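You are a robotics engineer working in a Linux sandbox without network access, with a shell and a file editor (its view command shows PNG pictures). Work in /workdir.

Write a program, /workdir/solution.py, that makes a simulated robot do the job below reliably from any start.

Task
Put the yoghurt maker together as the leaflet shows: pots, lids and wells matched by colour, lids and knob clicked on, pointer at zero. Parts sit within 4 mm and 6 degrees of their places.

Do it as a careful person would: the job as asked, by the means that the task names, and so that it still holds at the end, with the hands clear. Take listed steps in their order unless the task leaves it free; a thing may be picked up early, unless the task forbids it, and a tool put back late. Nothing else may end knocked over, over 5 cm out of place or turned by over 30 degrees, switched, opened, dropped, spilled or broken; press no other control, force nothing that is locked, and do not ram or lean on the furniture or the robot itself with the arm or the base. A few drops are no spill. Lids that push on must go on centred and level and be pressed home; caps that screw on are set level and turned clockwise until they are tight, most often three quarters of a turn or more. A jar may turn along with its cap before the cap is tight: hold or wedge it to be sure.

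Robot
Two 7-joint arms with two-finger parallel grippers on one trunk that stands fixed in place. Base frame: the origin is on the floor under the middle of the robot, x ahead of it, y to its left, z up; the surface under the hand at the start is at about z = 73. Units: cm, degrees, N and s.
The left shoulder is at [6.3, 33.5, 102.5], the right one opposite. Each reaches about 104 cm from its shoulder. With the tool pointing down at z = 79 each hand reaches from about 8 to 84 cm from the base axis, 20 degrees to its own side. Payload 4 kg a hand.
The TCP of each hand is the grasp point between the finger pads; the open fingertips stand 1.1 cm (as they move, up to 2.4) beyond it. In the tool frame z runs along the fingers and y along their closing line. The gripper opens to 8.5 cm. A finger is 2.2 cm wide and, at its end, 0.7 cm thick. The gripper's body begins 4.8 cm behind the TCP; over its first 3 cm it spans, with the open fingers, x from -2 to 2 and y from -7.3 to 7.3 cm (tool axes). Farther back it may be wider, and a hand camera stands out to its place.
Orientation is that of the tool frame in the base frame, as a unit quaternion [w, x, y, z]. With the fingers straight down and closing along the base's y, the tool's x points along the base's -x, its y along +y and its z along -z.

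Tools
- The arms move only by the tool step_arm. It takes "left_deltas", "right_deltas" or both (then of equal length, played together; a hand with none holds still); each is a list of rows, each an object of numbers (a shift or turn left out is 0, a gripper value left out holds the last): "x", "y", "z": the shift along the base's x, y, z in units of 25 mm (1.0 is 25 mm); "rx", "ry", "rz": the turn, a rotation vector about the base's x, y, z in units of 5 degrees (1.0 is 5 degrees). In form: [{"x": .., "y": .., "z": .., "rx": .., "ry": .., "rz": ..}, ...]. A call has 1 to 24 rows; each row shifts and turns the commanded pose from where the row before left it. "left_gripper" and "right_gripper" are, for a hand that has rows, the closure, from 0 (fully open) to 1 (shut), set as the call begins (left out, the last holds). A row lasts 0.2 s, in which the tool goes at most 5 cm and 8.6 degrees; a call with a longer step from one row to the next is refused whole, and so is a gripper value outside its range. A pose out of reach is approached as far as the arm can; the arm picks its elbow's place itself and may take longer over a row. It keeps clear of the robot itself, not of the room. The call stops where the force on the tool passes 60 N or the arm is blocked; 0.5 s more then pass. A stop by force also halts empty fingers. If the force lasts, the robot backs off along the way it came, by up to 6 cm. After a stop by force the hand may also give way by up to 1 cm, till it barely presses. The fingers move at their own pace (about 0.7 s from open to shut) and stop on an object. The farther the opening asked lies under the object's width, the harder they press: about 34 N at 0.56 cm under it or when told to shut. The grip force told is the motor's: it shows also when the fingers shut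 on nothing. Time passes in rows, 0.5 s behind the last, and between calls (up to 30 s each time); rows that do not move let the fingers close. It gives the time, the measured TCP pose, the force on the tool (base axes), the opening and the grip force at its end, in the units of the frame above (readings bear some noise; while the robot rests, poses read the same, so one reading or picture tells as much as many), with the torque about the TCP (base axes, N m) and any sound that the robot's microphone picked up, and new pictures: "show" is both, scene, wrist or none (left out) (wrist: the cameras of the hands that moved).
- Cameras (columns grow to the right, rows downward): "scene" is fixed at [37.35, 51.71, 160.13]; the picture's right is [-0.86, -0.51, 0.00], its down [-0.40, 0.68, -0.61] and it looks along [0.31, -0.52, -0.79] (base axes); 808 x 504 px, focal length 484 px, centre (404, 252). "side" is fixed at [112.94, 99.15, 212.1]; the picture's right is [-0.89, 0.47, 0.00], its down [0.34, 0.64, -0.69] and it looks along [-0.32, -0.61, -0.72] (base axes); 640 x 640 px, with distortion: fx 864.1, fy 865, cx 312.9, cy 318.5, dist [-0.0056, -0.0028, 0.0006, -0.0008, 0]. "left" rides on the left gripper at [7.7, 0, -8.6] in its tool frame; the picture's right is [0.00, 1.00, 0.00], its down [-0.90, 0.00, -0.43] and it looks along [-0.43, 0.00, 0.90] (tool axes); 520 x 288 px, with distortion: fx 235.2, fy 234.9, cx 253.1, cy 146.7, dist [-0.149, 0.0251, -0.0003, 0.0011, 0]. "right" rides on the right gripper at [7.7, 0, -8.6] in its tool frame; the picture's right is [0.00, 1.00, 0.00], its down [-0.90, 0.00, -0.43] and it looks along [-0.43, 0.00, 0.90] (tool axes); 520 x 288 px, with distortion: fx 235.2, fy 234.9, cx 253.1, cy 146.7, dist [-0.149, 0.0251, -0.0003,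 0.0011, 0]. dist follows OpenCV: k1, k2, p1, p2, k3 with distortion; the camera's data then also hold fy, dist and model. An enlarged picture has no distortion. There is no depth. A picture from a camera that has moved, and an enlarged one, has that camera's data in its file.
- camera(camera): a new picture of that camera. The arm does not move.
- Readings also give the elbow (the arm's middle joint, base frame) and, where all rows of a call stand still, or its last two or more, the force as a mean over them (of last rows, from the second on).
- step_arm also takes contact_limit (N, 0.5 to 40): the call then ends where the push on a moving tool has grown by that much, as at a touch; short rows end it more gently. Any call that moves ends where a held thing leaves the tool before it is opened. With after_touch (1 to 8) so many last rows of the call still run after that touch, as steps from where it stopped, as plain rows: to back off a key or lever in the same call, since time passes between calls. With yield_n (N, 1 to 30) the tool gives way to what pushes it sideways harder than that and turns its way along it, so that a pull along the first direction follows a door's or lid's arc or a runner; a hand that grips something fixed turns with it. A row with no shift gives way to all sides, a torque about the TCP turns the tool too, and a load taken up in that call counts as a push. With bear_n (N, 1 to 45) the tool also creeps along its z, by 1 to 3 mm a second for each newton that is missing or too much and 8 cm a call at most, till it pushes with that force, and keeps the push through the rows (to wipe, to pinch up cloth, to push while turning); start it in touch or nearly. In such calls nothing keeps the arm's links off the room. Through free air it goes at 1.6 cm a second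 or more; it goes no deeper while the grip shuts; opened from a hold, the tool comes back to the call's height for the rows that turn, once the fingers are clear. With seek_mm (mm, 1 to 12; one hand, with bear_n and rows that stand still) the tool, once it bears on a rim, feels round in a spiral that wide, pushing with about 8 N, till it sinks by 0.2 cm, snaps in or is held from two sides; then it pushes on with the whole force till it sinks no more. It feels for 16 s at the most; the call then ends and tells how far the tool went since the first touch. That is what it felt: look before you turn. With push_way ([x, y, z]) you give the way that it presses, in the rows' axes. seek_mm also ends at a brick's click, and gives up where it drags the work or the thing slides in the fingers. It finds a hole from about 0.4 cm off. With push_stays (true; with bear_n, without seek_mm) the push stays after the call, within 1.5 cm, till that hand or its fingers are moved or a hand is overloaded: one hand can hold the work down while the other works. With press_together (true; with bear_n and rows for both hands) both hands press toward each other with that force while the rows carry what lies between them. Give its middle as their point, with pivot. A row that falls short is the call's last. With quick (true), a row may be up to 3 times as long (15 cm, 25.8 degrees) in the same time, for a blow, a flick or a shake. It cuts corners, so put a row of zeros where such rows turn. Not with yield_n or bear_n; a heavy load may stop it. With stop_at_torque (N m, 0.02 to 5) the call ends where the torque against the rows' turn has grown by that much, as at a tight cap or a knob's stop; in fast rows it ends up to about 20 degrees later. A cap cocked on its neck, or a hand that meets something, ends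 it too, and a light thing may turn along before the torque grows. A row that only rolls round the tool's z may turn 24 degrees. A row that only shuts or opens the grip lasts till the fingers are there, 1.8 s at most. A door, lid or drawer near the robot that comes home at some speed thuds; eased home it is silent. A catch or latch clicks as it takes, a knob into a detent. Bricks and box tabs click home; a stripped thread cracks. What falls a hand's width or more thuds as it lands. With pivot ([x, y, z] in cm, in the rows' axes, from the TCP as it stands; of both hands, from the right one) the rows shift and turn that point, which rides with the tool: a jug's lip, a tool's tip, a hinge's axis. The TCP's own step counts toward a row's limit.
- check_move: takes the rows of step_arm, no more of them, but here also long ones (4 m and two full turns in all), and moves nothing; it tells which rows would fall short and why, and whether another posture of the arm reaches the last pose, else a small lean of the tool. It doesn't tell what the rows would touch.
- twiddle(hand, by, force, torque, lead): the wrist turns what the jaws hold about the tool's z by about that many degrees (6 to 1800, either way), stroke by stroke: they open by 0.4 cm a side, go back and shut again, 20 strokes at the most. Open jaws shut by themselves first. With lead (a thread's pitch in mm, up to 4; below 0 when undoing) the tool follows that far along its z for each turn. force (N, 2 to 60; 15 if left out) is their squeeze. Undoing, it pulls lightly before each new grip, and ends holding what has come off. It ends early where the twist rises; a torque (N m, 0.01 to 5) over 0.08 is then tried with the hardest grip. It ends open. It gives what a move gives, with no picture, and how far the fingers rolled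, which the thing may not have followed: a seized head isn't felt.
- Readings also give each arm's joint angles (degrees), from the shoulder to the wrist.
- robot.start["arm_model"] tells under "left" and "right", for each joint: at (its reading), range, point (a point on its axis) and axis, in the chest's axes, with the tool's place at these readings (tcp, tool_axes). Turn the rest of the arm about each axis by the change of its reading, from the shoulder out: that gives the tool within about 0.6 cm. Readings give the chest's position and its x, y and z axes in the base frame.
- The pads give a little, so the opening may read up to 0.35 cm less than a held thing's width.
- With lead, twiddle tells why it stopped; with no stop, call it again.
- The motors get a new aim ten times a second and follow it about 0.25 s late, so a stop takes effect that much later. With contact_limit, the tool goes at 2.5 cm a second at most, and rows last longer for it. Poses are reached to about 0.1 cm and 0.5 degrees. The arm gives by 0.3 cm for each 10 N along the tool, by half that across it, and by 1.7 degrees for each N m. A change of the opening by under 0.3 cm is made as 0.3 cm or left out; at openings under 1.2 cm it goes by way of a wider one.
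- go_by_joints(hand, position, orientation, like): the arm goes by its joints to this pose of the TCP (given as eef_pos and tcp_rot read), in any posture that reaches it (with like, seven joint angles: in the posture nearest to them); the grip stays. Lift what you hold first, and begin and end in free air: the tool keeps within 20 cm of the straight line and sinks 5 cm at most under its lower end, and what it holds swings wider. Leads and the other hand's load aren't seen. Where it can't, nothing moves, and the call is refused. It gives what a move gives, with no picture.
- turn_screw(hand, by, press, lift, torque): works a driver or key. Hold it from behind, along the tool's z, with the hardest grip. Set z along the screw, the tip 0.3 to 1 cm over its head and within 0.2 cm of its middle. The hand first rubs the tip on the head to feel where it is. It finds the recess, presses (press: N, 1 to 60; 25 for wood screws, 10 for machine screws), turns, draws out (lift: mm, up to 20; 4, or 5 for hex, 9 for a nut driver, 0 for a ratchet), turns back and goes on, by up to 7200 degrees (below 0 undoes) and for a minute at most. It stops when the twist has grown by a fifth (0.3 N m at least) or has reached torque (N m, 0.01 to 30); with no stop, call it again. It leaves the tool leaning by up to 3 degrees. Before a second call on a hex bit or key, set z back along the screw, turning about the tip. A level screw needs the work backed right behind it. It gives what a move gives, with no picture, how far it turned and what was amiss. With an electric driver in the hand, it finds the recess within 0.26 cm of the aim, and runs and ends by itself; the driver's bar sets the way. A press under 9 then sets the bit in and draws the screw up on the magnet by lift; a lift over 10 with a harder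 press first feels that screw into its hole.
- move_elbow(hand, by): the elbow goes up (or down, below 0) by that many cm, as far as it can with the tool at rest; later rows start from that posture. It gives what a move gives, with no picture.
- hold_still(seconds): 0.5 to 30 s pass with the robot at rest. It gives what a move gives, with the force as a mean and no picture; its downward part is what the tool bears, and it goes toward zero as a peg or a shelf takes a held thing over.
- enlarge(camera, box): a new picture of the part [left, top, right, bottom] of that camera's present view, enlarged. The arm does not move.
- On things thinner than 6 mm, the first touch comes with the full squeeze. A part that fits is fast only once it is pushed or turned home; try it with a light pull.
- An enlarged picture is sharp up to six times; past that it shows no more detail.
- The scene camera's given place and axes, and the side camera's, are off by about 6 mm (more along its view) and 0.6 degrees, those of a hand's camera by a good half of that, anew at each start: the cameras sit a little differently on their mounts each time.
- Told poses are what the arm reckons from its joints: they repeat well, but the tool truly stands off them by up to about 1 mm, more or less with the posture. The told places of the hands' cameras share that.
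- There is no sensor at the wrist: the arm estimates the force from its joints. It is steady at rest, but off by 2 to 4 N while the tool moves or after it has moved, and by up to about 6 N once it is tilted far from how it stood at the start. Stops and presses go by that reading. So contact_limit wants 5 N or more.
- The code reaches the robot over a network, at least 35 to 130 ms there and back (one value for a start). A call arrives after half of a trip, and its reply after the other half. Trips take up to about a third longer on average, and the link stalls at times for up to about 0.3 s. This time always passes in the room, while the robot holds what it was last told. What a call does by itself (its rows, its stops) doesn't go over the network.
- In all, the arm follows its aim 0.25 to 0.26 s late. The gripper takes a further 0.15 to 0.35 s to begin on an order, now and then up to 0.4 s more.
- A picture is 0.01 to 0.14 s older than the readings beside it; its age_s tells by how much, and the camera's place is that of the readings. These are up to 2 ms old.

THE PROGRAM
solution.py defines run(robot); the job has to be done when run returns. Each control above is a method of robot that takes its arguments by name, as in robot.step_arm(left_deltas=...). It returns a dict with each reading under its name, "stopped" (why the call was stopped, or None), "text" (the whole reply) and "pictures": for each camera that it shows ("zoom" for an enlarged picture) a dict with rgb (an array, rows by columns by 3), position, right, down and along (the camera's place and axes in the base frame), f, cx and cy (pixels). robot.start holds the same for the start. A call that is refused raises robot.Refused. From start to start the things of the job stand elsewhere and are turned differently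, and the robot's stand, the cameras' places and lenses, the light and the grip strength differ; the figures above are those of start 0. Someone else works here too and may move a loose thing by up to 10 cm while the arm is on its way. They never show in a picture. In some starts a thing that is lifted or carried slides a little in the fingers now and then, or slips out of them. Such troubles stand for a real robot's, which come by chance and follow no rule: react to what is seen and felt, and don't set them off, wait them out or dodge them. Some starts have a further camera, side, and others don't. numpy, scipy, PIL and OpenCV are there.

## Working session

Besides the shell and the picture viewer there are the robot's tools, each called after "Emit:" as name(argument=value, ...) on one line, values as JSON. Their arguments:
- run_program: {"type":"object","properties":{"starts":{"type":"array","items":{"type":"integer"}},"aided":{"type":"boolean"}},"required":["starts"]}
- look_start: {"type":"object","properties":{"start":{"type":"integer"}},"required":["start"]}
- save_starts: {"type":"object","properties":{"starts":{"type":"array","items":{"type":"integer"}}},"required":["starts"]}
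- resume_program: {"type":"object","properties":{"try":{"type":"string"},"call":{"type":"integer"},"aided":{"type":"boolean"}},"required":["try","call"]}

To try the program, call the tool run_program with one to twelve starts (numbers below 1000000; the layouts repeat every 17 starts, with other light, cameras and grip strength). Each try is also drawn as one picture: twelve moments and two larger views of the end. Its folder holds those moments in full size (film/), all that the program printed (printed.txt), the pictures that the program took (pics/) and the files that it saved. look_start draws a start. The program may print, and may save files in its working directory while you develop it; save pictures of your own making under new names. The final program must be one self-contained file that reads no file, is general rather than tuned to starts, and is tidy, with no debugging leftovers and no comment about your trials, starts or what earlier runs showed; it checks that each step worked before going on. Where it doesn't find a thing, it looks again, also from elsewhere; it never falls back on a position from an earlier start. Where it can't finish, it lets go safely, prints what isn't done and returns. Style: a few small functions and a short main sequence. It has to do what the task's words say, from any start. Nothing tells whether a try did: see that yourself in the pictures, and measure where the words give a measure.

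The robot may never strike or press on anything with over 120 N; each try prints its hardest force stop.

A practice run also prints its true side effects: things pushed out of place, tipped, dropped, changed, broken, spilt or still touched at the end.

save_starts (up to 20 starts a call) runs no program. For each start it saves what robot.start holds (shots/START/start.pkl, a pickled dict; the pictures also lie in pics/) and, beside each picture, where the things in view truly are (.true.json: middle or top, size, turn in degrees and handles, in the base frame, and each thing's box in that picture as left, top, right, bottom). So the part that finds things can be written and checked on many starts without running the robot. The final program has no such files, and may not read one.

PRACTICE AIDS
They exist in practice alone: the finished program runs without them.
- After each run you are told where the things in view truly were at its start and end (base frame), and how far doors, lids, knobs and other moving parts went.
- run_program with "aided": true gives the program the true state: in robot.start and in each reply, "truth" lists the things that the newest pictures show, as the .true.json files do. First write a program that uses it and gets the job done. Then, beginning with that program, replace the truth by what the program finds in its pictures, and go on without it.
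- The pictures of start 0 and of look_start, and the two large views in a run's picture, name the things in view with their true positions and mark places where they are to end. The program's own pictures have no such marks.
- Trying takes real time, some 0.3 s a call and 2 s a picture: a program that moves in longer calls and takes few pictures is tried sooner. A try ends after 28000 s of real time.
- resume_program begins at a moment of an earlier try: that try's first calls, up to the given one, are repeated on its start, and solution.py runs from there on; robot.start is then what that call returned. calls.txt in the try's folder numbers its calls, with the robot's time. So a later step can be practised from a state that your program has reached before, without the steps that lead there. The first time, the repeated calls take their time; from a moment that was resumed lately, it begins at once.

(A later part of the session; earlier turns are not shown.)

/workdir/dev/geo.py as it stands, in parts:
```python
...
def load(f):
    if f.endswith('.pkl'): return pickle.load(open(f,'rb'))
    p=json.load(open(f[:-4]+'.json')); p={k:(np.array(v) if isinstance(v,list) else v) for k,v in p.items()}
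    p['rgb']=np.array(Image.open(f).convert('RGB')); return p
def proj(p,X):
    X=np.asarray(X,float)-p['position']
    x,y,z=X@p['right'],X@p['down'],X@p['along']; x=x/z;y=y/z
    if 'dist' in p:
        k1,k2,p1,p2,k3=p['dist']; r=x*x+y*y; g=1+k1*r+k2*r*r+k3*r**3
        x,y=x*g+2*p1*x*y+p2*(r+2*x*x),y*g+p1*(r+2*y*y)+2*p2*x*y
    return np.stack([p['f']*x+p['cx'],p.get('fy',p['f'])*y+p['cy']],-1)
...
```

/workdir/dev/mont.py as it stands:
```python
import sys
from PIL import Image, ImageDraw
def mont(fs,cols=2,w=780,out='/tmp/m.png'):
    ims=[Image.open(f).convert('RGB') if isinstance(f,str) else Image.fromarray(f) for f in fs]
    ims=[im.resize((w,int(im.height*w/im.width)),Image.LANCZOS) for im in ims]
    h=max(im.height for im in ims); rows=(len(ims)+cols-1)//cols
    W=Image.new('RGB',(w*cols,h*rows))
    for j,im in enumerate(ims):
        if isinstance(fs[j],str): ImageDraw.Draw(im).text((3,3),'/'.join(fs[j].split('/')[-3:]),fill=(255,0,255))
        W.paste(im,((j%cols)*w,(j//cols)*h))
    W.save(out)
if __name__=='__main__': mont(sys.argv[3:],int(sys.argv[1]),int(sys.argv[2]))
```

```bash
cd /workdir
cat > dev/data.py <<'E'
import pickle,glob,numpy as np
COL='red yellow green blue orange purple'.split()
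def views(i):
    return pickle.load(open(glob.glob(f'/workdir/runs/0[01][089]_start{i}/log.pkl')[0],'rb'))
def truth(V):
    seqs={}
    T={}
    for v in V:
        for kind,name in (('pot','yoghurt pot'),('lid','pot lid')):
            l=[t for t in v['truth'] if t['name']==name]
            if len(l)==6: T.update({(kind,c):t for c,t in zip(COL,l)})
        for t in v['truth']:
            for k,n in (('knob','timer knob'),('cover','clear cover'),('base','yoghurt maker base')):
                if t['name']==n: T[(k,None)]=t
    return T
E
cat > /tmp/a.py <<'E'
import sys; sys.path.insert(0,'dev')
from geo import *; from data import *; from mont import mont
S={}
for i in range(17):
    V=views(i); T=truth(V); assert len(T)==15,(i,T.keys())
    B=np.array(T['base',None]['centre'])
    for v in V:
        def add(k,X):
            uv=proj(v,np.array(X)); 
            if (np.array(X)-v['position'])@v['along']>5 and 3<uv[0]<515 and 3<uv[1]<(170 if v['tag']=='survey' else 285):
                S.setdefault(k,[]).append(v['rgb'][int(uv[1]),int(uv[0])])
        for (k,c),t in T.items():
            C=np.array(t['centre'])
            if v['tag']!='survey' and v['tag'][1]!=tuple(C): continue
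            if k=='lid': add(c,C+[0,0,.7])
            if k=='pot':
                d=v['position']-C; d[2]=0; n=np.linalg.norm(d)
                if n>6: add(c,C+d/n*2.6)
            if k=='knob': add('knob',C+[.5,.5,.9])
        if v['tag']=='survey':
            for dy in (-20,-30,-10,0,10): add('wood',[B[0]-16,B[1]+dy,74.5])
            for dy in (-20,-30,-10,0,10): add('table',[B[0]-19.5,B[1]+dy,73])
            add('table',[B[0]+25,B[1]-45,73]); add('table',[B[0],B[1]+55,73])
im=np.full((1000,1440,3),128,'u1')
for k,l in S.items():
    l=np.array(l); h=cv2.cvtColor(l[None].astype('f4')/255,cv2.COLOR_RGB2HSV)[0]
    H=(h[:,0]+30)%360-30
    print(k,len(l),'H',np.percentile(H,[2,10,50,90,98]).round(),'S',np.percentile(h[:,1],[2,10,50,90,98]).round(2),'V',np.percentile(h[:,2],[2,50,98]).round(2))
    for a,b,c in zip(H,h[:,1],l): cv2.circle(im,(int((a+30)*4),int(999-b*999)),3,tuple(int(x) for x in c),-1 if k not in('wood','table','knob') else 1)
Image.fromarray(im).resize((1080,750)).save('/tmp/m.png')
E
python /tmp/a.py
```

```text
red 182 H [ 2.  4.  8. 16. 54.] S [0.23 0.47 0.69 0.81 0.85] V [0.25 0.46 1.  ]
yellow 122 H [34. 39. 44. 52. 60.] S [0.26 0.56 0.73 0.82 0.85] V [0.38 0.63 1.  ]
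green 183 H [ 54.  78. 103. 119. 135.] S [0.3  0.37 0.47 0.56 0.6 ] V [0.19 0.35 0.76]
blue 172 H [-15. 206. 220. 243. 294.] S [0.13 0.2  0.51 0.64 0.68] V [0.18 0.61 0.99]
orange 215 H [21. 22. 25. 34. 39.] S [0.41 0.56 0.71 0.85 0.9 ] V [0.37 0.89 1.  ]
purple 163 H [-27.   2. 294. 315. 326.] S [0.1  0.23 0.41 0.49 0.51] V [0.2  0.34 0.71]
table 122 H [ 49.  75. 107. 176. 264.] S [0.04 0.08 0.15 0.24 0.4 ] V [0.36 0.6  1.  ]
knob 34 H [129. 191. 213. 218. 222.] S [0.03 0.09 0.18 0.28 0.3 ] V [0.31 0.48 0.76]
```

```bash
cd /workdir; cat > /tmp/b.py <<'E'
import sys; sys.path.insert(0,'dev')
from geo import *; from data import *; from mont import mont
ims=[]
for i in range(17):
    V=[v for v in views(i) if v['tag']=='survey']
    ims+= [V[1]['rgb'] if i%2 else V[3]['rgb'],V[5]['rgb'] if i%2==0 else V[7]['rgb']]
mont(ims[:32],4,390,'/tmp/m1.png')
E
python /tmp/b.py
```

```text
(no output)
```

View /tmp/m1.png

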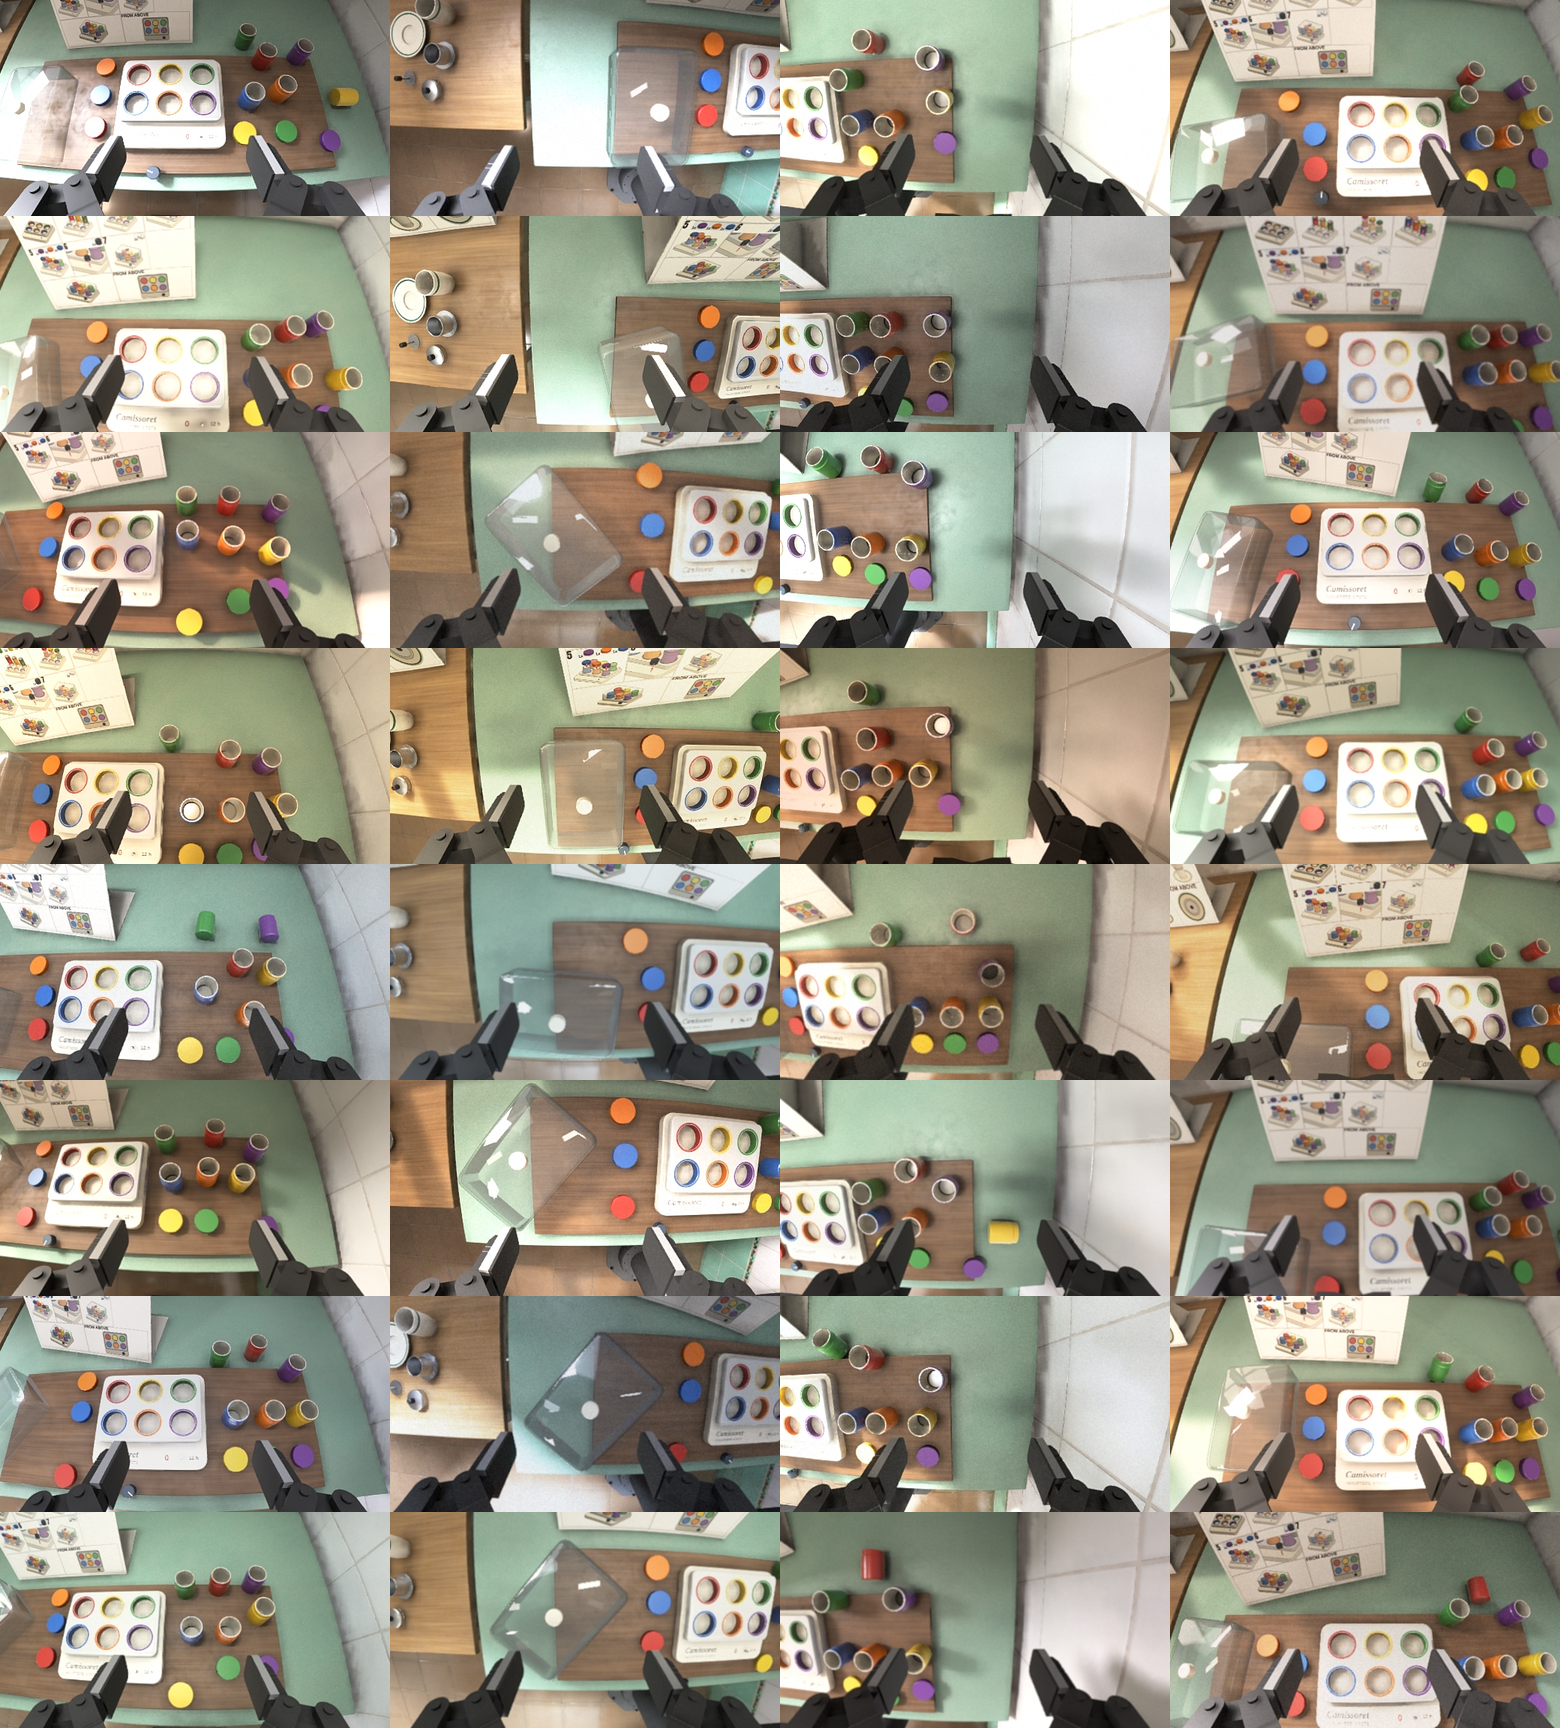

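```bash
cd /workdir; cat > /tmp/b.py <<'E'
import sys; sys.path.insert(0,'dev')
from geo import *; from data import *; from mont import mont
ims=[]
for i in range(17):
    V=views(i); T=truth(V); B=np.array(T['base',None]['centre']); S=[v for v in V if v['tag']=='survey']
    s=3; xs=np.arange(45,-25,-1/s); ys=np.arange(70,-70,-1/s); X,Y=np.meshgrid(xs,ys,indexing='ij')
    def o(v):
        uv=proj(v,np.stack([X+B[0],Y+B[1],0*X+73],-1)).astype('f4'); return cv2.remap(v['rgb'],uv[...,0],uv[...,1],cv2.INTER_LINEAR)
    im=np.where((Y>-25)[...,None],o(S[7]),o(S[0])).copy()
    for x in (20,30): cv2.line(im,(0,(45-x)*s),(999,(45-x)*s),(255,0,255))
    for y in (-60,-50,-10,0,40): cv2.line(im,((70-y)*s,0),((70-y)*s,999),(255,0,255))
    cv2.putText(im,f'{i} {B[0]} {B[1]}',(2,200),0,.5,(255,255,0))
    ims.append(im)
V=views(0)
for v in V:
    if v['tag'][1]==(67.9,-59.3,75.7):
        c=np.array(v['tag'][1]); a=np.arange(-4.5,4.5,1/46); b=np.arange(-2.3,2.3,1/46)+1.2; Bq,A=np.meshgrid(b,a,indexing='ij')
        d=c-v['position']; n=np.cross(d,[0,1,0]); n/=np.linalg.norm(n)
        uv=proj(v,c+A[...,None]*[0,-1,0]+Bq[...,None]*n).astype('f4'); im=cv2.remap(v['rgb'],uv[...,0],uv[...,1],cv2.INTER_CUBIC)
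        for k in range(-4,5): cv2.line(im,(int((k+4.5)*46),0),(int((k+4.5)*46),20),(255,0,255))
        for k in range(-1,4): cv2.line(im,(0,int((k+1.1)*46)),(20,int((k+1.1)*46)),(255,0,255))
        ims.append(im)
mont(ims,4,400,'/tmp/m1.png')
E
python /tmp/b.py
```

```text
(no output)
```

View /tmp/m1.png

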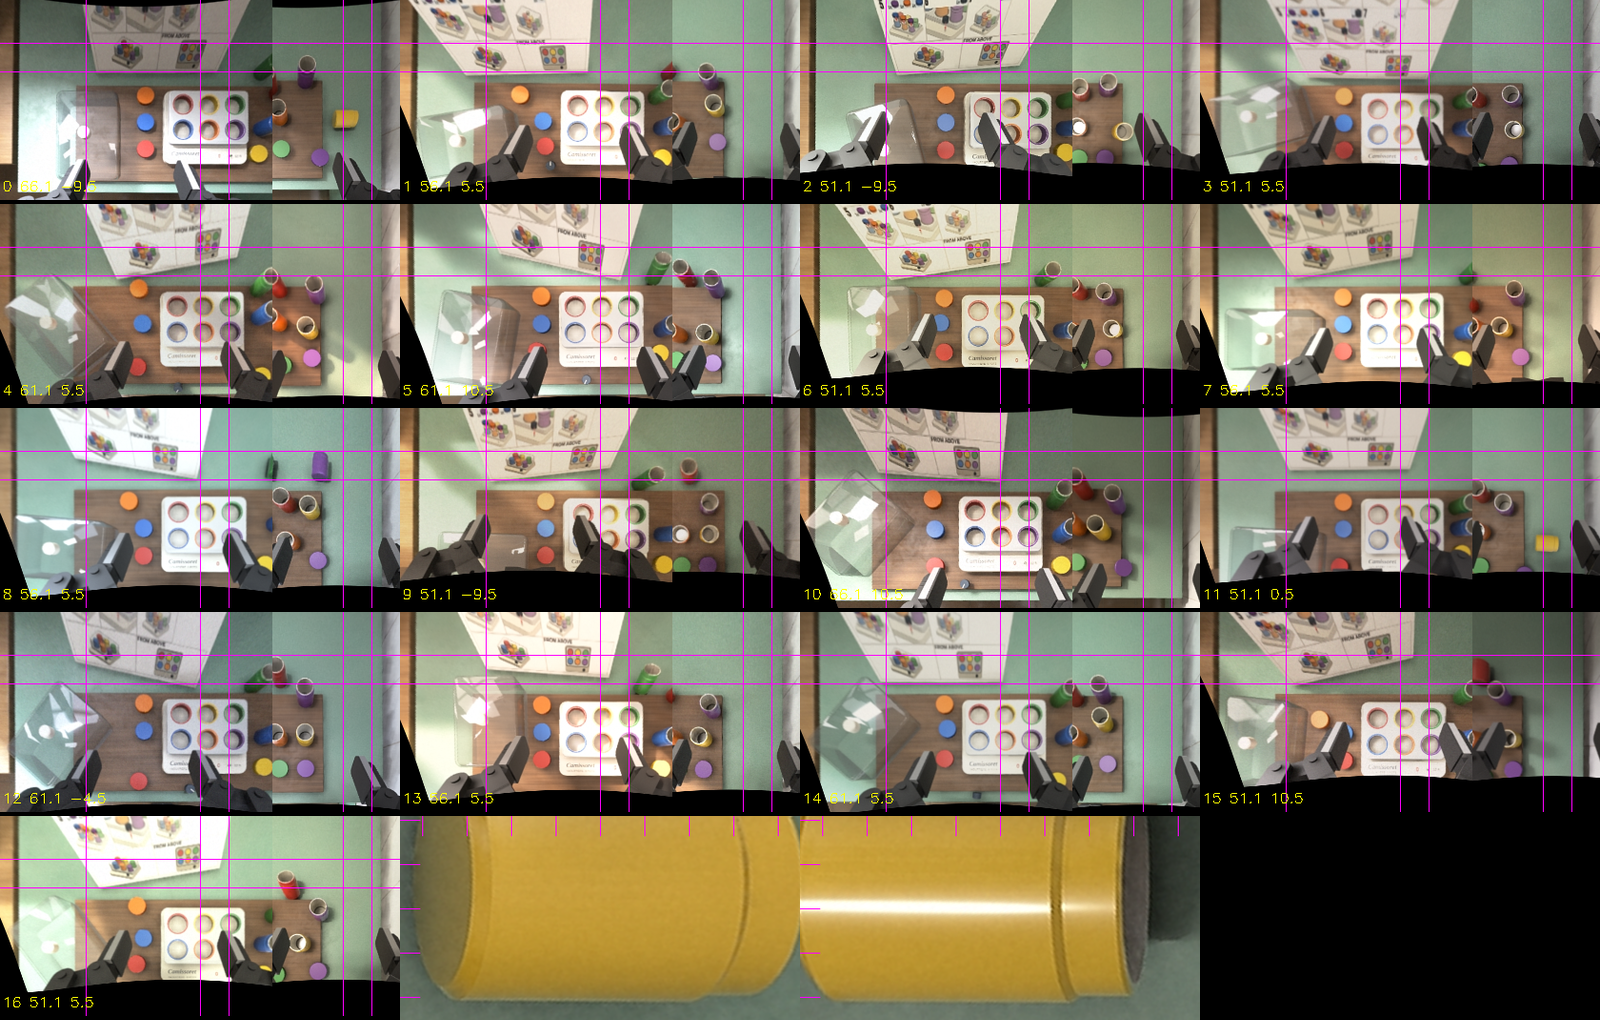

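```bash
cd /workdir; cat > dev/per.py <<'E'
import itertools
import cv2
import numpy as np
from scipy import ndimage
from scipy.spatial.transform import Rotation

UP = np.array([0.0, 0.0, 1.0])
WELLS = {'green': (3.9, -8, 0), 'yellow': (3.9, 0, 0), 'red': (3.9, 8, 0),
         'purple': (-3.9, -8, 0), 'orange': (-3.9, 0, 0), 'blue': (-3.9, 8, 0)}
RING = 3.1
# hue, its tolerance, saturation where the colour begins and where it is certain
PAINTS = {'red': (3, 11, .25, .6), 'orange': (25, 9, .45, .72), 'yellow': (50, 13, .25, .6), 'green': (120, 30, .24, .45),
          'blue': (217, 25, .25, .5), 'purple': (283, 30, .15, .4), 'slate': (213, 28, .08, .22)}

def unit(v):
    return v / np.maximum(np.linalg.norm(v, axis=-1, keepdims=True), 1e-9)

def turn(degrees):
    return Rotation.from_rotvec(degrees, degrees=True).as_matrix()

def angle(a, b):
    return np.degrees(np.arccos(np.clip(np.sum(unit(a) * unit(b), -1), -1, 1)))

def heading(degrees):
    a = np.radians(degrees)
    return np.stack([np.cos(a), np.sin(a), 0 * a], -1)

def bearing(v):
    return np.degrees(np.arctan2(v[..., 1], v[..., 0]))

def wrap(degrees):
    return (degrees + 180) % 360 - 180

def pose(position=(0, 0, 0), axes=np.eye(3)):
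    T = np.eye(4)
    T[:3, :3], T[:3, 3] = axes, position
    return T

def apply(T, points):
    return points @ T[:3, :3].T + T[:3, 3]

def local(T, points):
    return (points - T[:3, 3]) @ T[:3, :3]

def hand_boxes(width):
    """The hand as boxes (low corner, high corner) in the tool frame; the fingers come first."""
    tip, gap = np.interp(width, [3, 5.7, 7.5, 8.5], [2.4, 1.95, 1.5, 1.1]), width / 2
    finger = [((-1.1, gap, tip - .7), (1.1, gap + .7, tip)), ((-1.1, gap, tip - 4), (1.1, gap + 1.35, tip - .7)),
              ((-1.5, gap, -9.4), (1.5, gap + 3.2, tip - 4.2))]
    boxes = [np.array(box) * [1, side, 1] for box in finger for side in (1, -1)]
    return np.array(boxes + [((-2, -7, -9.4), (2, 7, -7)), ((-2, -4.3, -10), (2, 4.3, -4.8)),
                             ((-3.6, -3.6, -32), (3.6, 3.6, -10)), ((-5.5, -1.5, -12), (-3, 1.5, -8.5)),
                             ((3.5, -1.4, -12.5), (9.8, 1.4, -8.5)), ((3.5, -5, -16.6), (7.7, 5, -14))])

class View:
    """A picture of a hand camera, with the place that it was taken from."""

    def __init__(self, arm, picture):
        self.arm, self.picture, self.maps = arm, picture, {}
        axes = np.stack([picture[k] for k in ('right', 'down', 'along')], 1)
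        self.told = pose(picture['position'], Rotation.from_matrix(axes).as_matrix())
        self.free = np.ones(picture['rgb'].shape[:2], np.float32)
        for box in hand_boxes(arm.width)[:6]:
            corners = self.project(apply(arm.pose, np.array(list(itertools.product(*box.T)))))
            outline = cv2.convexHull(np.clip(corners, -5000, 5000).astype(np.int32))
            cv2.fillConvexPoly(self.free, outline, 0)
        self.free = cv2.erode(self.free, np.ones((7, 7)))

    @property
    def pose(self):
        return self.told @ self.arm.mount

    def project(self, points):
        p, seen = self.picture, local(self.pose, points)
        x, y = np.moveaxis(seen[..., :2] / np.maximum(seen[..., 2:], .1), -1, 0)
        k1, k2, p1, p2, k3 = p.get('dist', np.zeros(5))
        r2 = x * x + y * y
        scale = 1 + r2 * (k1 + r2 * (k2 + r2 * k3))
        x, y = x * scale + 2 * p1 * x * y + p2 * (r2 + 2 * x * x), y * scale + p1 * (r2 + 2 * y * y) + 2 * p2 * x * y
        return np.stack([p['f'] * x + p['cx'], p.get('fy', p['f']) * y + p['cy']], -1) - HALF

    def map(self, paint):
        """How much each pixel looks like the paint, from 0 to 1; nan where the fingers hide the view."""
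        key = (paint, *self.arm.white)
        if key not in self.maps:
            raw = cv2.GaussianBlur(self.picture['rgb'].astype(np.float32) / 255, (0, 0), .7)
            rgb = raw / self.arm.white.astype(np.float32)
            hue, saturation, value = cv2.split(cv2.cvtColor(rgb, cv2.COLOR_RGB2HSV))
            if paint == 'dark':
                like = 1 - raw.min(2)
            else:
                centre, tolerance, weak, strong = PAINTS[paint]
                like = np.exp(-(wrap(hue - centre) / tolerance) ** 4 / 2) * np.clip((saturation - weak) / (strong - weak), 0, 1.3)
            self.maps[key] = np.where(self.free > 0, like, np.nan).astype(np.float32)
        return self.maps[key]

    def sample(self, paint, points):
        at = self.project(points).astype(np.float32).reshape(-1, points.shape[-2], 2)
        return cv2.remap(self.map(paint), at, None, cv2.INTER_LINEAR, borderValue=np.nan).reshape(points.shape[:-1])
HALF=0.5

def ring_edges(T, eye):
    radial = np.tile(heading(np.arange(0, 360, 15.0)), (6, 1))
    points = apply(T, np.repeat(list(WELLS.values()), 24, 0) + RING * radial)
    return points, np.cross(UP, radial) @ T[:3, :3].T, radial @ T[:3, :3].T

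def find_edges(view, paint, points, tangents, outward, reach):
    """Looks across the expected outline; gives its normals, how far off it lies, and how clear it is."""
    normals = unit(np.cross(tangents, points - view.pose[:3, 3]))
    normals *= np.sign(np.sum(normals * outward, 1))[:, None]
    offsets = np.linspace(-1.5, 1.5, 31) * reach
    profile = view.sample(paint, points[:, None] + offsets[:, None] * normals[:, None])
    seen = np.isfinite(profile[:, 10:21]).all(1)
    drop = np.nan_to_num(ndimage.correlate1d(profile, np.array([1, 2, 3, 3, 2, 0, -2, -3, -3, -2, -1]) / 11, mode='nearest'))
    best = 5 + np.argmax((drop * (1 - .4 * (offsets / reach) ** 2))[:, 5:-5], 1)
    before, peak, after = (drop[np.arange(len(best)), best + k] for k in (-1, 0, 1))
    shift = np.clip((after - before) / np.maximum(4 * peak - 2 * before - 2 * after, 1e-6), -.5, .5)
    return points[seen], normals[seen], (offsets[best] + shift * reach / 10)[seen], np.clip(peak, 0, 1)[seen]

def nudge(T, step):
    """The pose shifted and turned (radians) in its own axes."""
    return T @ pose(step[:3], Rotation.from_rotvec(step[3:]).as_matrix())

def slopes(T, points, normals):
    normals = normals @ T[:3, :3]
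    return np.hstack([normals, np.cross(local(T, points), normals)])

def fit(T, edges, paint, views, reaches, basis=np.eye(6), calibrate=False):
    """Moves the pose within the basis till its outline lies on the pictures' edges; gives it and the match, 0 to 1."""
    for reach in reaches:
        rows, offsets, clear = [], [], []
        for view in views:
            points, normals, offset, peak = find_edges(view, paint, *edges(T, view.pose[:3, 3]), reach)
            rows.append(np.hstack([slopes(T, points, normals) @ basis.T, -slopes(view.pose, points, normals) * calibrate]))
            offsets.append(offset), clear.append(peak)
        A, b, clear = np.vstack(rows), np.concatenate(offsets), np.concatenate(clear)
        if len(b) < 12:
            return T, 0.0
        step = np.zeros(A.shape[1])
        for scale in (1, .5, .3, .3):
            weight = clear ** 2 / (1 + ((b - A @ step) / (scale * reach)) ** 2) ** 2
            step = np.linalg.solve(A.T * weight @ A + .02 * np.eye(len(step)), A.T * weight @ b)
        T = nudge(T, step[:-6] @ basis)
        views[0].arm.mount = nudge(views[0].arm.mount, step[-6:])
    return T, float(np.mean(clear * (np.abs(b - A @ step) < reach / 2)))

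FLAT = np.eye(6)[[0, 1, 5]]
LEVEL = np.eye(6)[[0, 1, 2, 5]]
GRID = np.stack(np.meshgrid(np.arange(25, 100, .5), np.arange(-75, 75, .5), [0.0], indexing='ij'), -1)[:, :, 0]

def overhead(views, paint, z):
    """The paint as seen from above at this height, as the mean of the views."""
    layers = np.array([view.sample(paint, GRID + z * UP) for view in views])
    return np.nansum(layers, 0) / (np.isfinite(layers).sum(0) + .5)

def find_base(views, z=79.0):
    radius = np.hypot(*np.mgrid[-9:10, -9:10]) / 2
    ring = np.abs(radius - 2.75) < .5
    kernel = ring / ring.sum() - ~ring / (~ring).sum()
    rings = {c: cv2.filter2D(overhead(views, c, z), -1, kernel) for c in WELLS}
    best = (0,)
    for yaw in range(-180, 180, 4):
        match = sum(np.sqrt(np.maximum(np.roll(rings[c], np.round(-2 * turn(yaw * UP) @ well)[:2].astype(int), (0, 1)), 0))
                    for c, well in WELLS.items())
        best = max(best, (match.max(), match.argmax(), yaw))
    T = pose(GRID.reshape(-1, 3)[best[1]] + z * UP, turn(best[2] * UP))
    return fit(T, ring_edges, 'dark', views, (1, .8, .6, .6), FLAT), best[0]

def calibrate(arm, base, views):
    base, match = fit(base, ring_edges, 'dark', views, (1, .8, .6, .4, .3, .2, .2, .2), LEVEL, calibrate=True)
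    between = apply(base, np.array([(x, y, 0) for x in (-.5, 0, .5) for y in np.arange(-10, 10.1, .5)]))
    colours = np.vstack([cv2.remap(v.picture['rgb'], v.project(between).astype(np.float32)[None], None, 1)[0] for v in views])
    colours = colours[(colours.min(1) > 60) & (colours.max(1) < 250)]
    if len(colours) > 30:
        arm.white = np.median(colours / colours.mean(1, keepdims=True), 0)
    return base, match, len(colours)
E
cat > dev/off.py <<'E'
import sys; sys.path.insert(0,'/workdir/dev')
import per; from per import *; from data import *
class FA:
    def __init__(s): s.mount=np.eye(4); s.white=np.ones(3)
def mk(arms,v):
    a=arms[v['hand']]; a.pose=pose(v['P'],v['R']); a.width=v['w']; w=View(a,v); w.tag=v['tag']; w.hand=v['hand']; return w
E
cat > /tmp/a.py <<'E'
import sys; sys.path.insert(0,'dev')
from off import *; import time, pickle
np.set_printoptions(precision=2,suppress=True,linewidth=200)
if len(sys.argv)>1: per.HALF=float(sys.argv[1])
C={}
for i in range(17):
    V=views(i); T=truth(V); B=np.array(T['base',None]['centre'])+[2.3,0,2.3]
    arms={'left':FA(),'right':FA()}; W=[mk(arms,v) for v in V]
    t=time.time(); (b,m),s=find_base([w for w in W if w.tag=='survey'])
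    out=f'{i} {b[:3,3]-B} m{m:.2f} s{s:.1f} t{time.time()-t:.1f}'
    for h in arms:
        b2,m,n=calibrate(arms[h],b,[w for w in W if w.tag=='base' and w.hand==h])
        out+=f' | {b2[:3,3]-B} {bearing(b2[:3,0]):.2f} m{m:.2f} {arms[h].mount[:3,3]} {arms[h].white} {n}'
    print(out); C[i]={h:(a.mount,a.white) for h,a in arms.items()}
pickle.dump(C,open('/tmp/calib.pkl','wb'))
E
python /tmp/a.py
```

```text
0 [0.33 0.41 0.  ] m0.15 s1.8 t1.6 | [-0.06  0.07 -0.04] 0.20 m0.23 [ 0.1  -0.38 -0.03] [0.99 0.99 1.01] 606 | [-0.    0.07  0.  ] 0.78 m0.24 [0.1  0.07 0.23] [1.   1.   1.01] 608
1 [-0.22 -0.06  0.  ] m0.14 s1.7 t1.2 | [ 0.14 -0.03 -0.13] -0.11 m0.24 [-0.01  0.    0.37] [1.05 1.   0.95] 611 | [ 0.12 -0.08 -0.09] 0.39 m0.28 [-0.05  0.13 -0.23] [1.03 1.01 0.96] 556
2 [0.09 0.41 0.  ] m0.14 s2.2 t1.2 | [ 0.01  0.11 -0.02] -0.02 m0.25 [-0.15  0.16  0.73] [1.04 1.02 0.94] 611 | [-0.06  0.19  0.01] -0.54 m0.20 [ 0.25 -0.02  0.61] [1.06 1.01 0.93] 609
3 [-0.08 -0.    0.  ] m0.15 s1.6 t1.5 | [ 0.09  0.01 -0.12] 0.03 m0.20 [ 0.06 -0.51 -0.42] [1.04 1.   0.96] 612 | [ 0.   -0.06  0.02] -0.03 m0.31 [ 0.15 -0.05  0.32] [1.01 1.   0.99] 612
4 [-0.17  0.88  0.  ] m0.12 s2.1 t1.6 | [ 0.19  0.07 -0.12] -0.02 m0.23 [-0.24  0.18  0.44] [1.04 1.   0.96] 608 | [ 0.25  0.12 -0.03] 0.14 m0.27 [ 0.41 -0.38  1.27] [1.09 0.99 0.92] 482
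5 [-0.   -0.09  0.  ] m0.21 s1.8 t1.5 | [ 0.1   0.13 -0.06] -0.04 m0.24 [-0.32 -0.19  0.78] [1.04 1.   0.96] 609 | [ 0.14  0.01 -0.  ] 0.19 m0.30 [ 0.32 -0.23 -0.19] [1. 1. 1.] 610
6 [ 0.22 -0.03  0.  ] m0.17 s1.4 t1.2 | [ 0.16  0.02 -0.2 ] -0.26 m0.24 [-0.23 -0.06 -0.12] [1.08 1.03 0.89] 612 | [ 0.05 -0.01 -0.06] 0.75 m0.27 [ 0.05 -0.44 -0.17] [1.1  1.02 0.89] 129
7 [0.29 0.16 0.  ] m0.14 s1.4 t1.2 | [ 0.2  -0.1  -0.19] -0.27 m0.23 [ 0.25 -0.08  0.04] [1.03 1.02 0.95] 533 | [ 0.13 -0.11 -0.06] 0.09 m0.23 [-0.01  0.46 -0.28] [1.14 0.99 0.86] 364
8 [-0.11  0.33  0.  ] m0.13 s2.1 t1.3 | [ 0.17 -0.08 -0.12] -0.47 m0.22 [-0.01  0.    0.77] [0.97 1.01 1.02] 486 | [ 0.1  -0.1  -0.03] 0.31 m0.29 [ 0.16 -0.36  0.47] [0.99 1.   1.01] 421
9 [ 0.13 -0.08  0.  ] m0.13 s1.3 t1.2 | [ 0.2   0.01 -0.14] -0.08 m0.22 [ 0.1   0.2  -0.42] [1.06 1.01 0.94] 612 | [ 0.23  0.05 -0.02] -0.63 m0.20 [-0.46 -0.25  0.32] [1.05 1.   0.95] 584
10 [-0.4  -0.03  0.  ] m0.20 s2.1 t1.6 | [ 0.05  0.   -0.1 ] -0.48 m0.28 [-0.21 -0.5   0.72] [1.04 1.   0.96] 558 | [ 0.26  0.13 -0.14] 0.00 m0.25 [ 0.27 -0.2   0.49] [1.06 1.01 0.92] 463
11 [-0.29 -0.31  0.  ] m0.11 s1.4 t1.6 | [ 0.1   0.02 -0.14] 0.62 m0.17 [ 0.11  0.1  -0.47] [1.04 1.   0.96] 612 | [-0.06  0.09  0.22] 0.49 m0.22 [-0.23  0.05  0.39] [1.03 1.01 0.97] 610
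12 [-0.13  0.36  0.  ] m0.18 s1.8 t1.6 | [ 0.04  0.01 -0.1 ] -0.10 m0.20 [0.09 0.15 0.29] [0.97 0.99 1.04] 609 | [ 0.15  0.21 -0.07] 0.42 m0.25 [ 0.01 -0.42  0.66] [0.98 0.99 1.02] 607
13 [0.01 0.06 0.  ] m0.15 s1.5 t1.5 | [ 0.12 -0.01 -0.12] -0.11 m0.27 [0.28 0.04 0.31] [1.06 1.   0.94] 158 | [ 0.01 -0.12  0.03] 0.33 m0.31 [ 0.29 -0.18  0.29] [1.   1.01 0.99] 207
14 [ 0.02 -0.51  0.  ] m0.17 s1.5 t1.5 | [-0.1  -0.11  0.04] -0.41 m0.24 [-0.17  0.04  0.07] [1.01 1.01 0.97] 429 | [ 0.06 -0.14 -0.12] -0.02 m0.28 [ 0.46 -0.44 -0.05] [1.01 1.01 0.98] 245
15 [ 0.26 -0.7   0.  ] m0.17 s2.1 t1.5 | [ 0.12 -0.14 -0.07] -0.57 m0.22 [-0.2   0.1   0.76] [1.04 1.   0.96] 609 | [-0.02 -0.15  0.08] 0.14 m0.20 [0.23 0.3  0.25] [1.04 1.   0.96] 612
16 [-0.03  0.07  0.  ] m0.20 s1.9 t1.5 | [ 0.15  0.04 -0.15] 0.49 m0.22 [ 0.06 -0.33  0.34] [1.03 1.03 0.94] 610 | [ 0.09  0.07 -0.02] 0.31 m0.25 [0.24 0.   0.22] [1.05 1.02 0.93] 612
```

```bash
cd /workdir; cat > /tmp/b.py <<'E'
import sys; sys.path.insert(0,'dev')
from off import *; import time, pickle
from mont import mont
np.set_printoptions(precision=2,suppress=True,linewidth=200)
ims=[]
for i,h in ((4,'right'),(0,'right')):
    V=views(i); T=truth(V); B=np.array(T['base',None]['centre'])+[2.3,0,2.3]
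    arms={'left':FA(),'right':FA()}; W=[w for w in [mk(arms,v) for v in V] if w.tag=='base' and w.hand==h]
    b,m,n=calibrate(arms[h],pose(B),W)
    for w in W[:3]:
        im=cv2.resize(w.picture['rgb'],None,fx=2,fy=2,interpolation=cv2.INTER_CUBIC)
        P,N,o,pk=find_edges(w,'dark',*ring_edges(b,None),.3)
        for p in w.project(P): cv2.circle(im,(int(p[0]*2+1),int(p[1]*2+1)),2,(0,0,0),-1)
        for p in w.project(P+N*o[:,None]): cv2.circle(im,(int(p[0]*2+1),int(p[1]*2+1)),2,(0,255,255),-1)
        ims.append(im)
    for w in W:
        P,N,o,pk=find_edges(w,'dark',*ring_edges(b,None),.3); b2,_=fit(b,ring_edges,'dark',[w],(.3,.3,.2),FLAT); print(np.median(o).round(3),np.std(o).round(3),b2[:3,3]-b[:3,3],bearing(b2[:3,0]).round(2))
mont(ims[:2]+ims[3:5],2,780)
E
python /tmp/b.py
```

```text
0.043 0.026 [-0.  0.  0.] 0.07
0.032 0.035 [0. 0. 0.] 0.17
0.027 0.036 [-0.01 -0.01  0.  ] 0.12
0.04 0.029 [0.01 0.02 0.  ] 0.18
0.043 0.023 [ 0.01 -0.    0.  ] 0.13
0.056 0.043 [ 0.02 -0.02  0.  ] 0.75
0.045 0.034 [ 0.02 -0.02  0.  ] 0.8
0.037 0.054 [-0.03  0.04  0.  ] 0.8
0.056 0.035 [-0.01 -0.02  0.  ] 0.69
0.038 0.038 [-0.   -0.01  0.  ] 0.82
```

View /tmp/m.png

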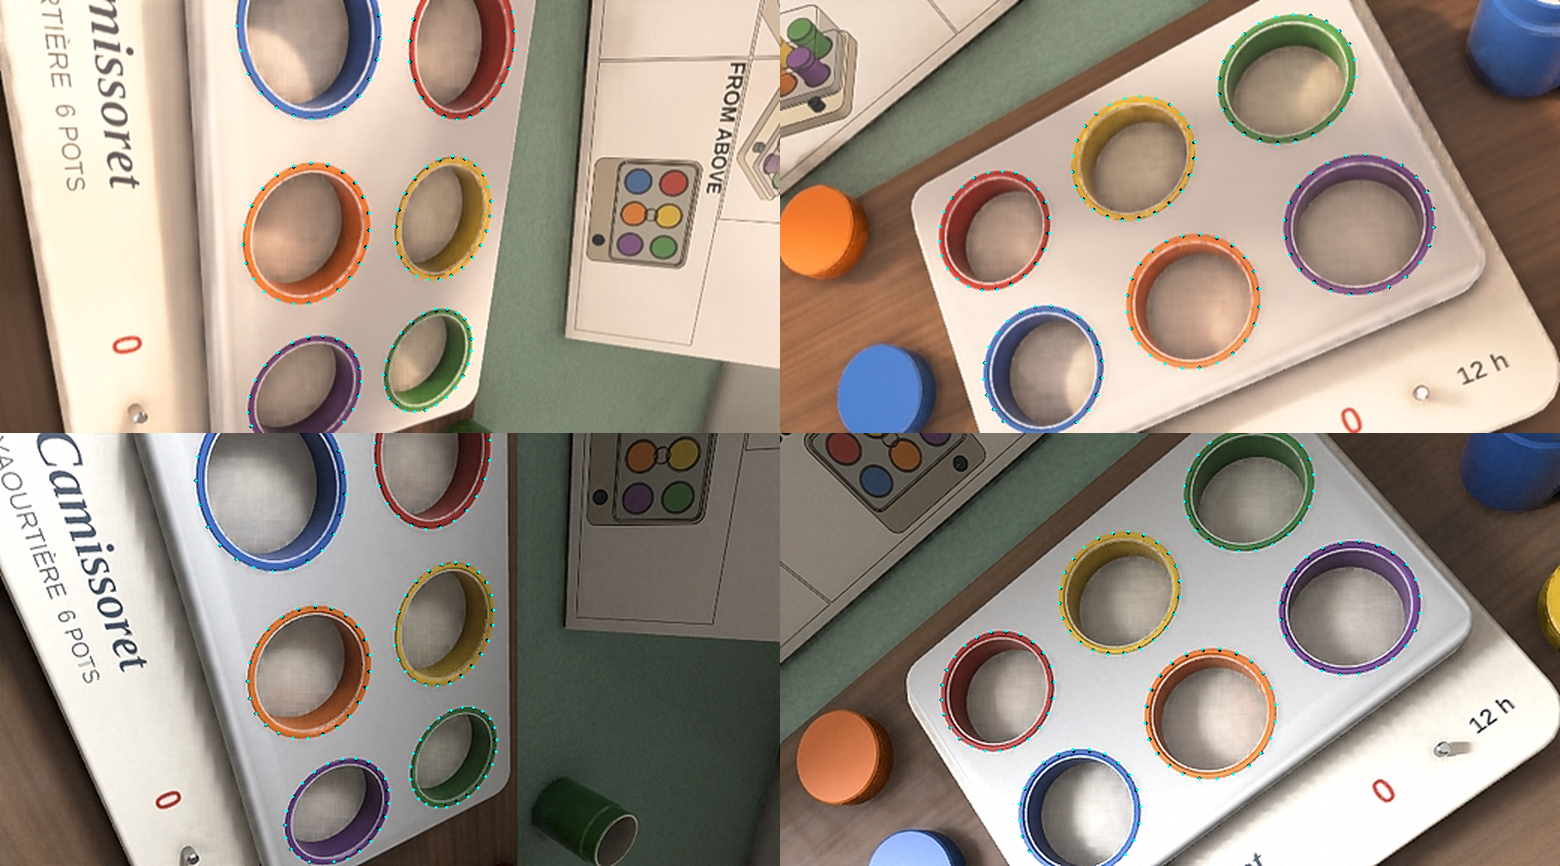

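```bash
cd /workdir; cat > /tmp/b.py <<'E'
import sys; sys.path.insert(0,'dev')
from off import *; import time, pickle
np.set_printoptions(precision=2,suppress=True,linewidth=200)
per.HALF=float(sys.argv[1]); per.RING=3.14
G=[]
for i in range(17):
  V=views(i); T=truth(V); B=np.array(T['base',None]['centre'])+[2.3,0,2.3]
  for h in ('left','right'):
    arms={'left':FA(),'right':FA()}; W=[w for w in [mk(arms,v) for v in V] if w.tag in('base','survey') and w.hand==h]
    b=pose(B)
    b,m=fit(b,ring_edges,'dark',W,(1,.8,.6,.4,.3,.3,.3,.3),LEVEL,calibrate=True)
    A=[];o_=[];wt=[]
    for w in W:
        P,N,o,pk=find_edges(w,'dark',*ring_edges(b,None),.3)
        L=local(b,P); ctr=np.stack([np.sign(L[:,0])*3.9,np.round(L[:,1]/8)*8,0*L[:,0]],1); rad=unit(L-ctr)
        A.append(np.c_[slopes(b,P,N)@LEVEL.T,-slopes(w.pose,P,N),N[:,0]*np.sign(L[:,0]),N[:,1]*ctr[:,1]/8,(N*rad).sum(1)*(w.tag=='base'),(N*rad).sum(1)*(w.tag!='base')]); o_.append(o); wt.append(pk*(abs(o)<.2))
    A=np.vstack(A);o=np.concatenate(o_);wt=np.concatenate(wt)
    x=np.linalg.lstsq(A*wt[:,None],o*wt,rcond=None)[0]
    b=nudge(b,x[:4]@LEVEL); M=nudge(arms[h].mount,x[4:10])
    G.append(np.r_[b[:3,3]-B,bearing(b[:3,0]),M[:3,3],Rotation.from_matrix(M[:3,:3]).as_rotvec(degrees=True),x[10:]])
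G=np.array(G); np.set_printoptions(precision=3)
print('base xyz yaw | mount t r | px py R Rs'); print(G[::2].mean(0)); print(G[1::2].mean(0)); print(G.std(0))
E
python /tmp/b.py 0.5 & python /tmp/b.py 0 > /tmp/o2; wait; cat /tmp/o2
```

```text
base xyz yaw | mount t r | px py R Rs
[ 0.094  0.002 -0.119 -0.001  0.    -0.002  0.092  0.041 -0.046 -0.02   0.002  0.006  0.011  0.024]
[ 0.074  0.021 -0.018  0.004  0.092 -0.059  0.118 -0.007 -0.101 -0.034 -0.002  0.001  0.013  0.01 ]
[0.089 0.095 0.084 0.104 0.212 0.236 0.405 0.209 0.231 0.257 0.006 0.012 0.005 0.023]
base xyz yaw | mount t r | px py R Rs
[ 0.095  0.004 -0.117 -0.036  0.014  0.006  0.022 -0.036 -0.013  0.018  0.009  0.02   0.017  0.029]
[ 0.075  0.02  -0.019  0.092  0.09  -0.064  0.122 -0.078 -0.013 -0.116 -0.004 -0.002  0.012  0.007]
[0.089 0.095 0.083 0.127 0.214 0.242 0.411 0.214 0.237 0.269 0.01  0.018 0.006 0.026]
```

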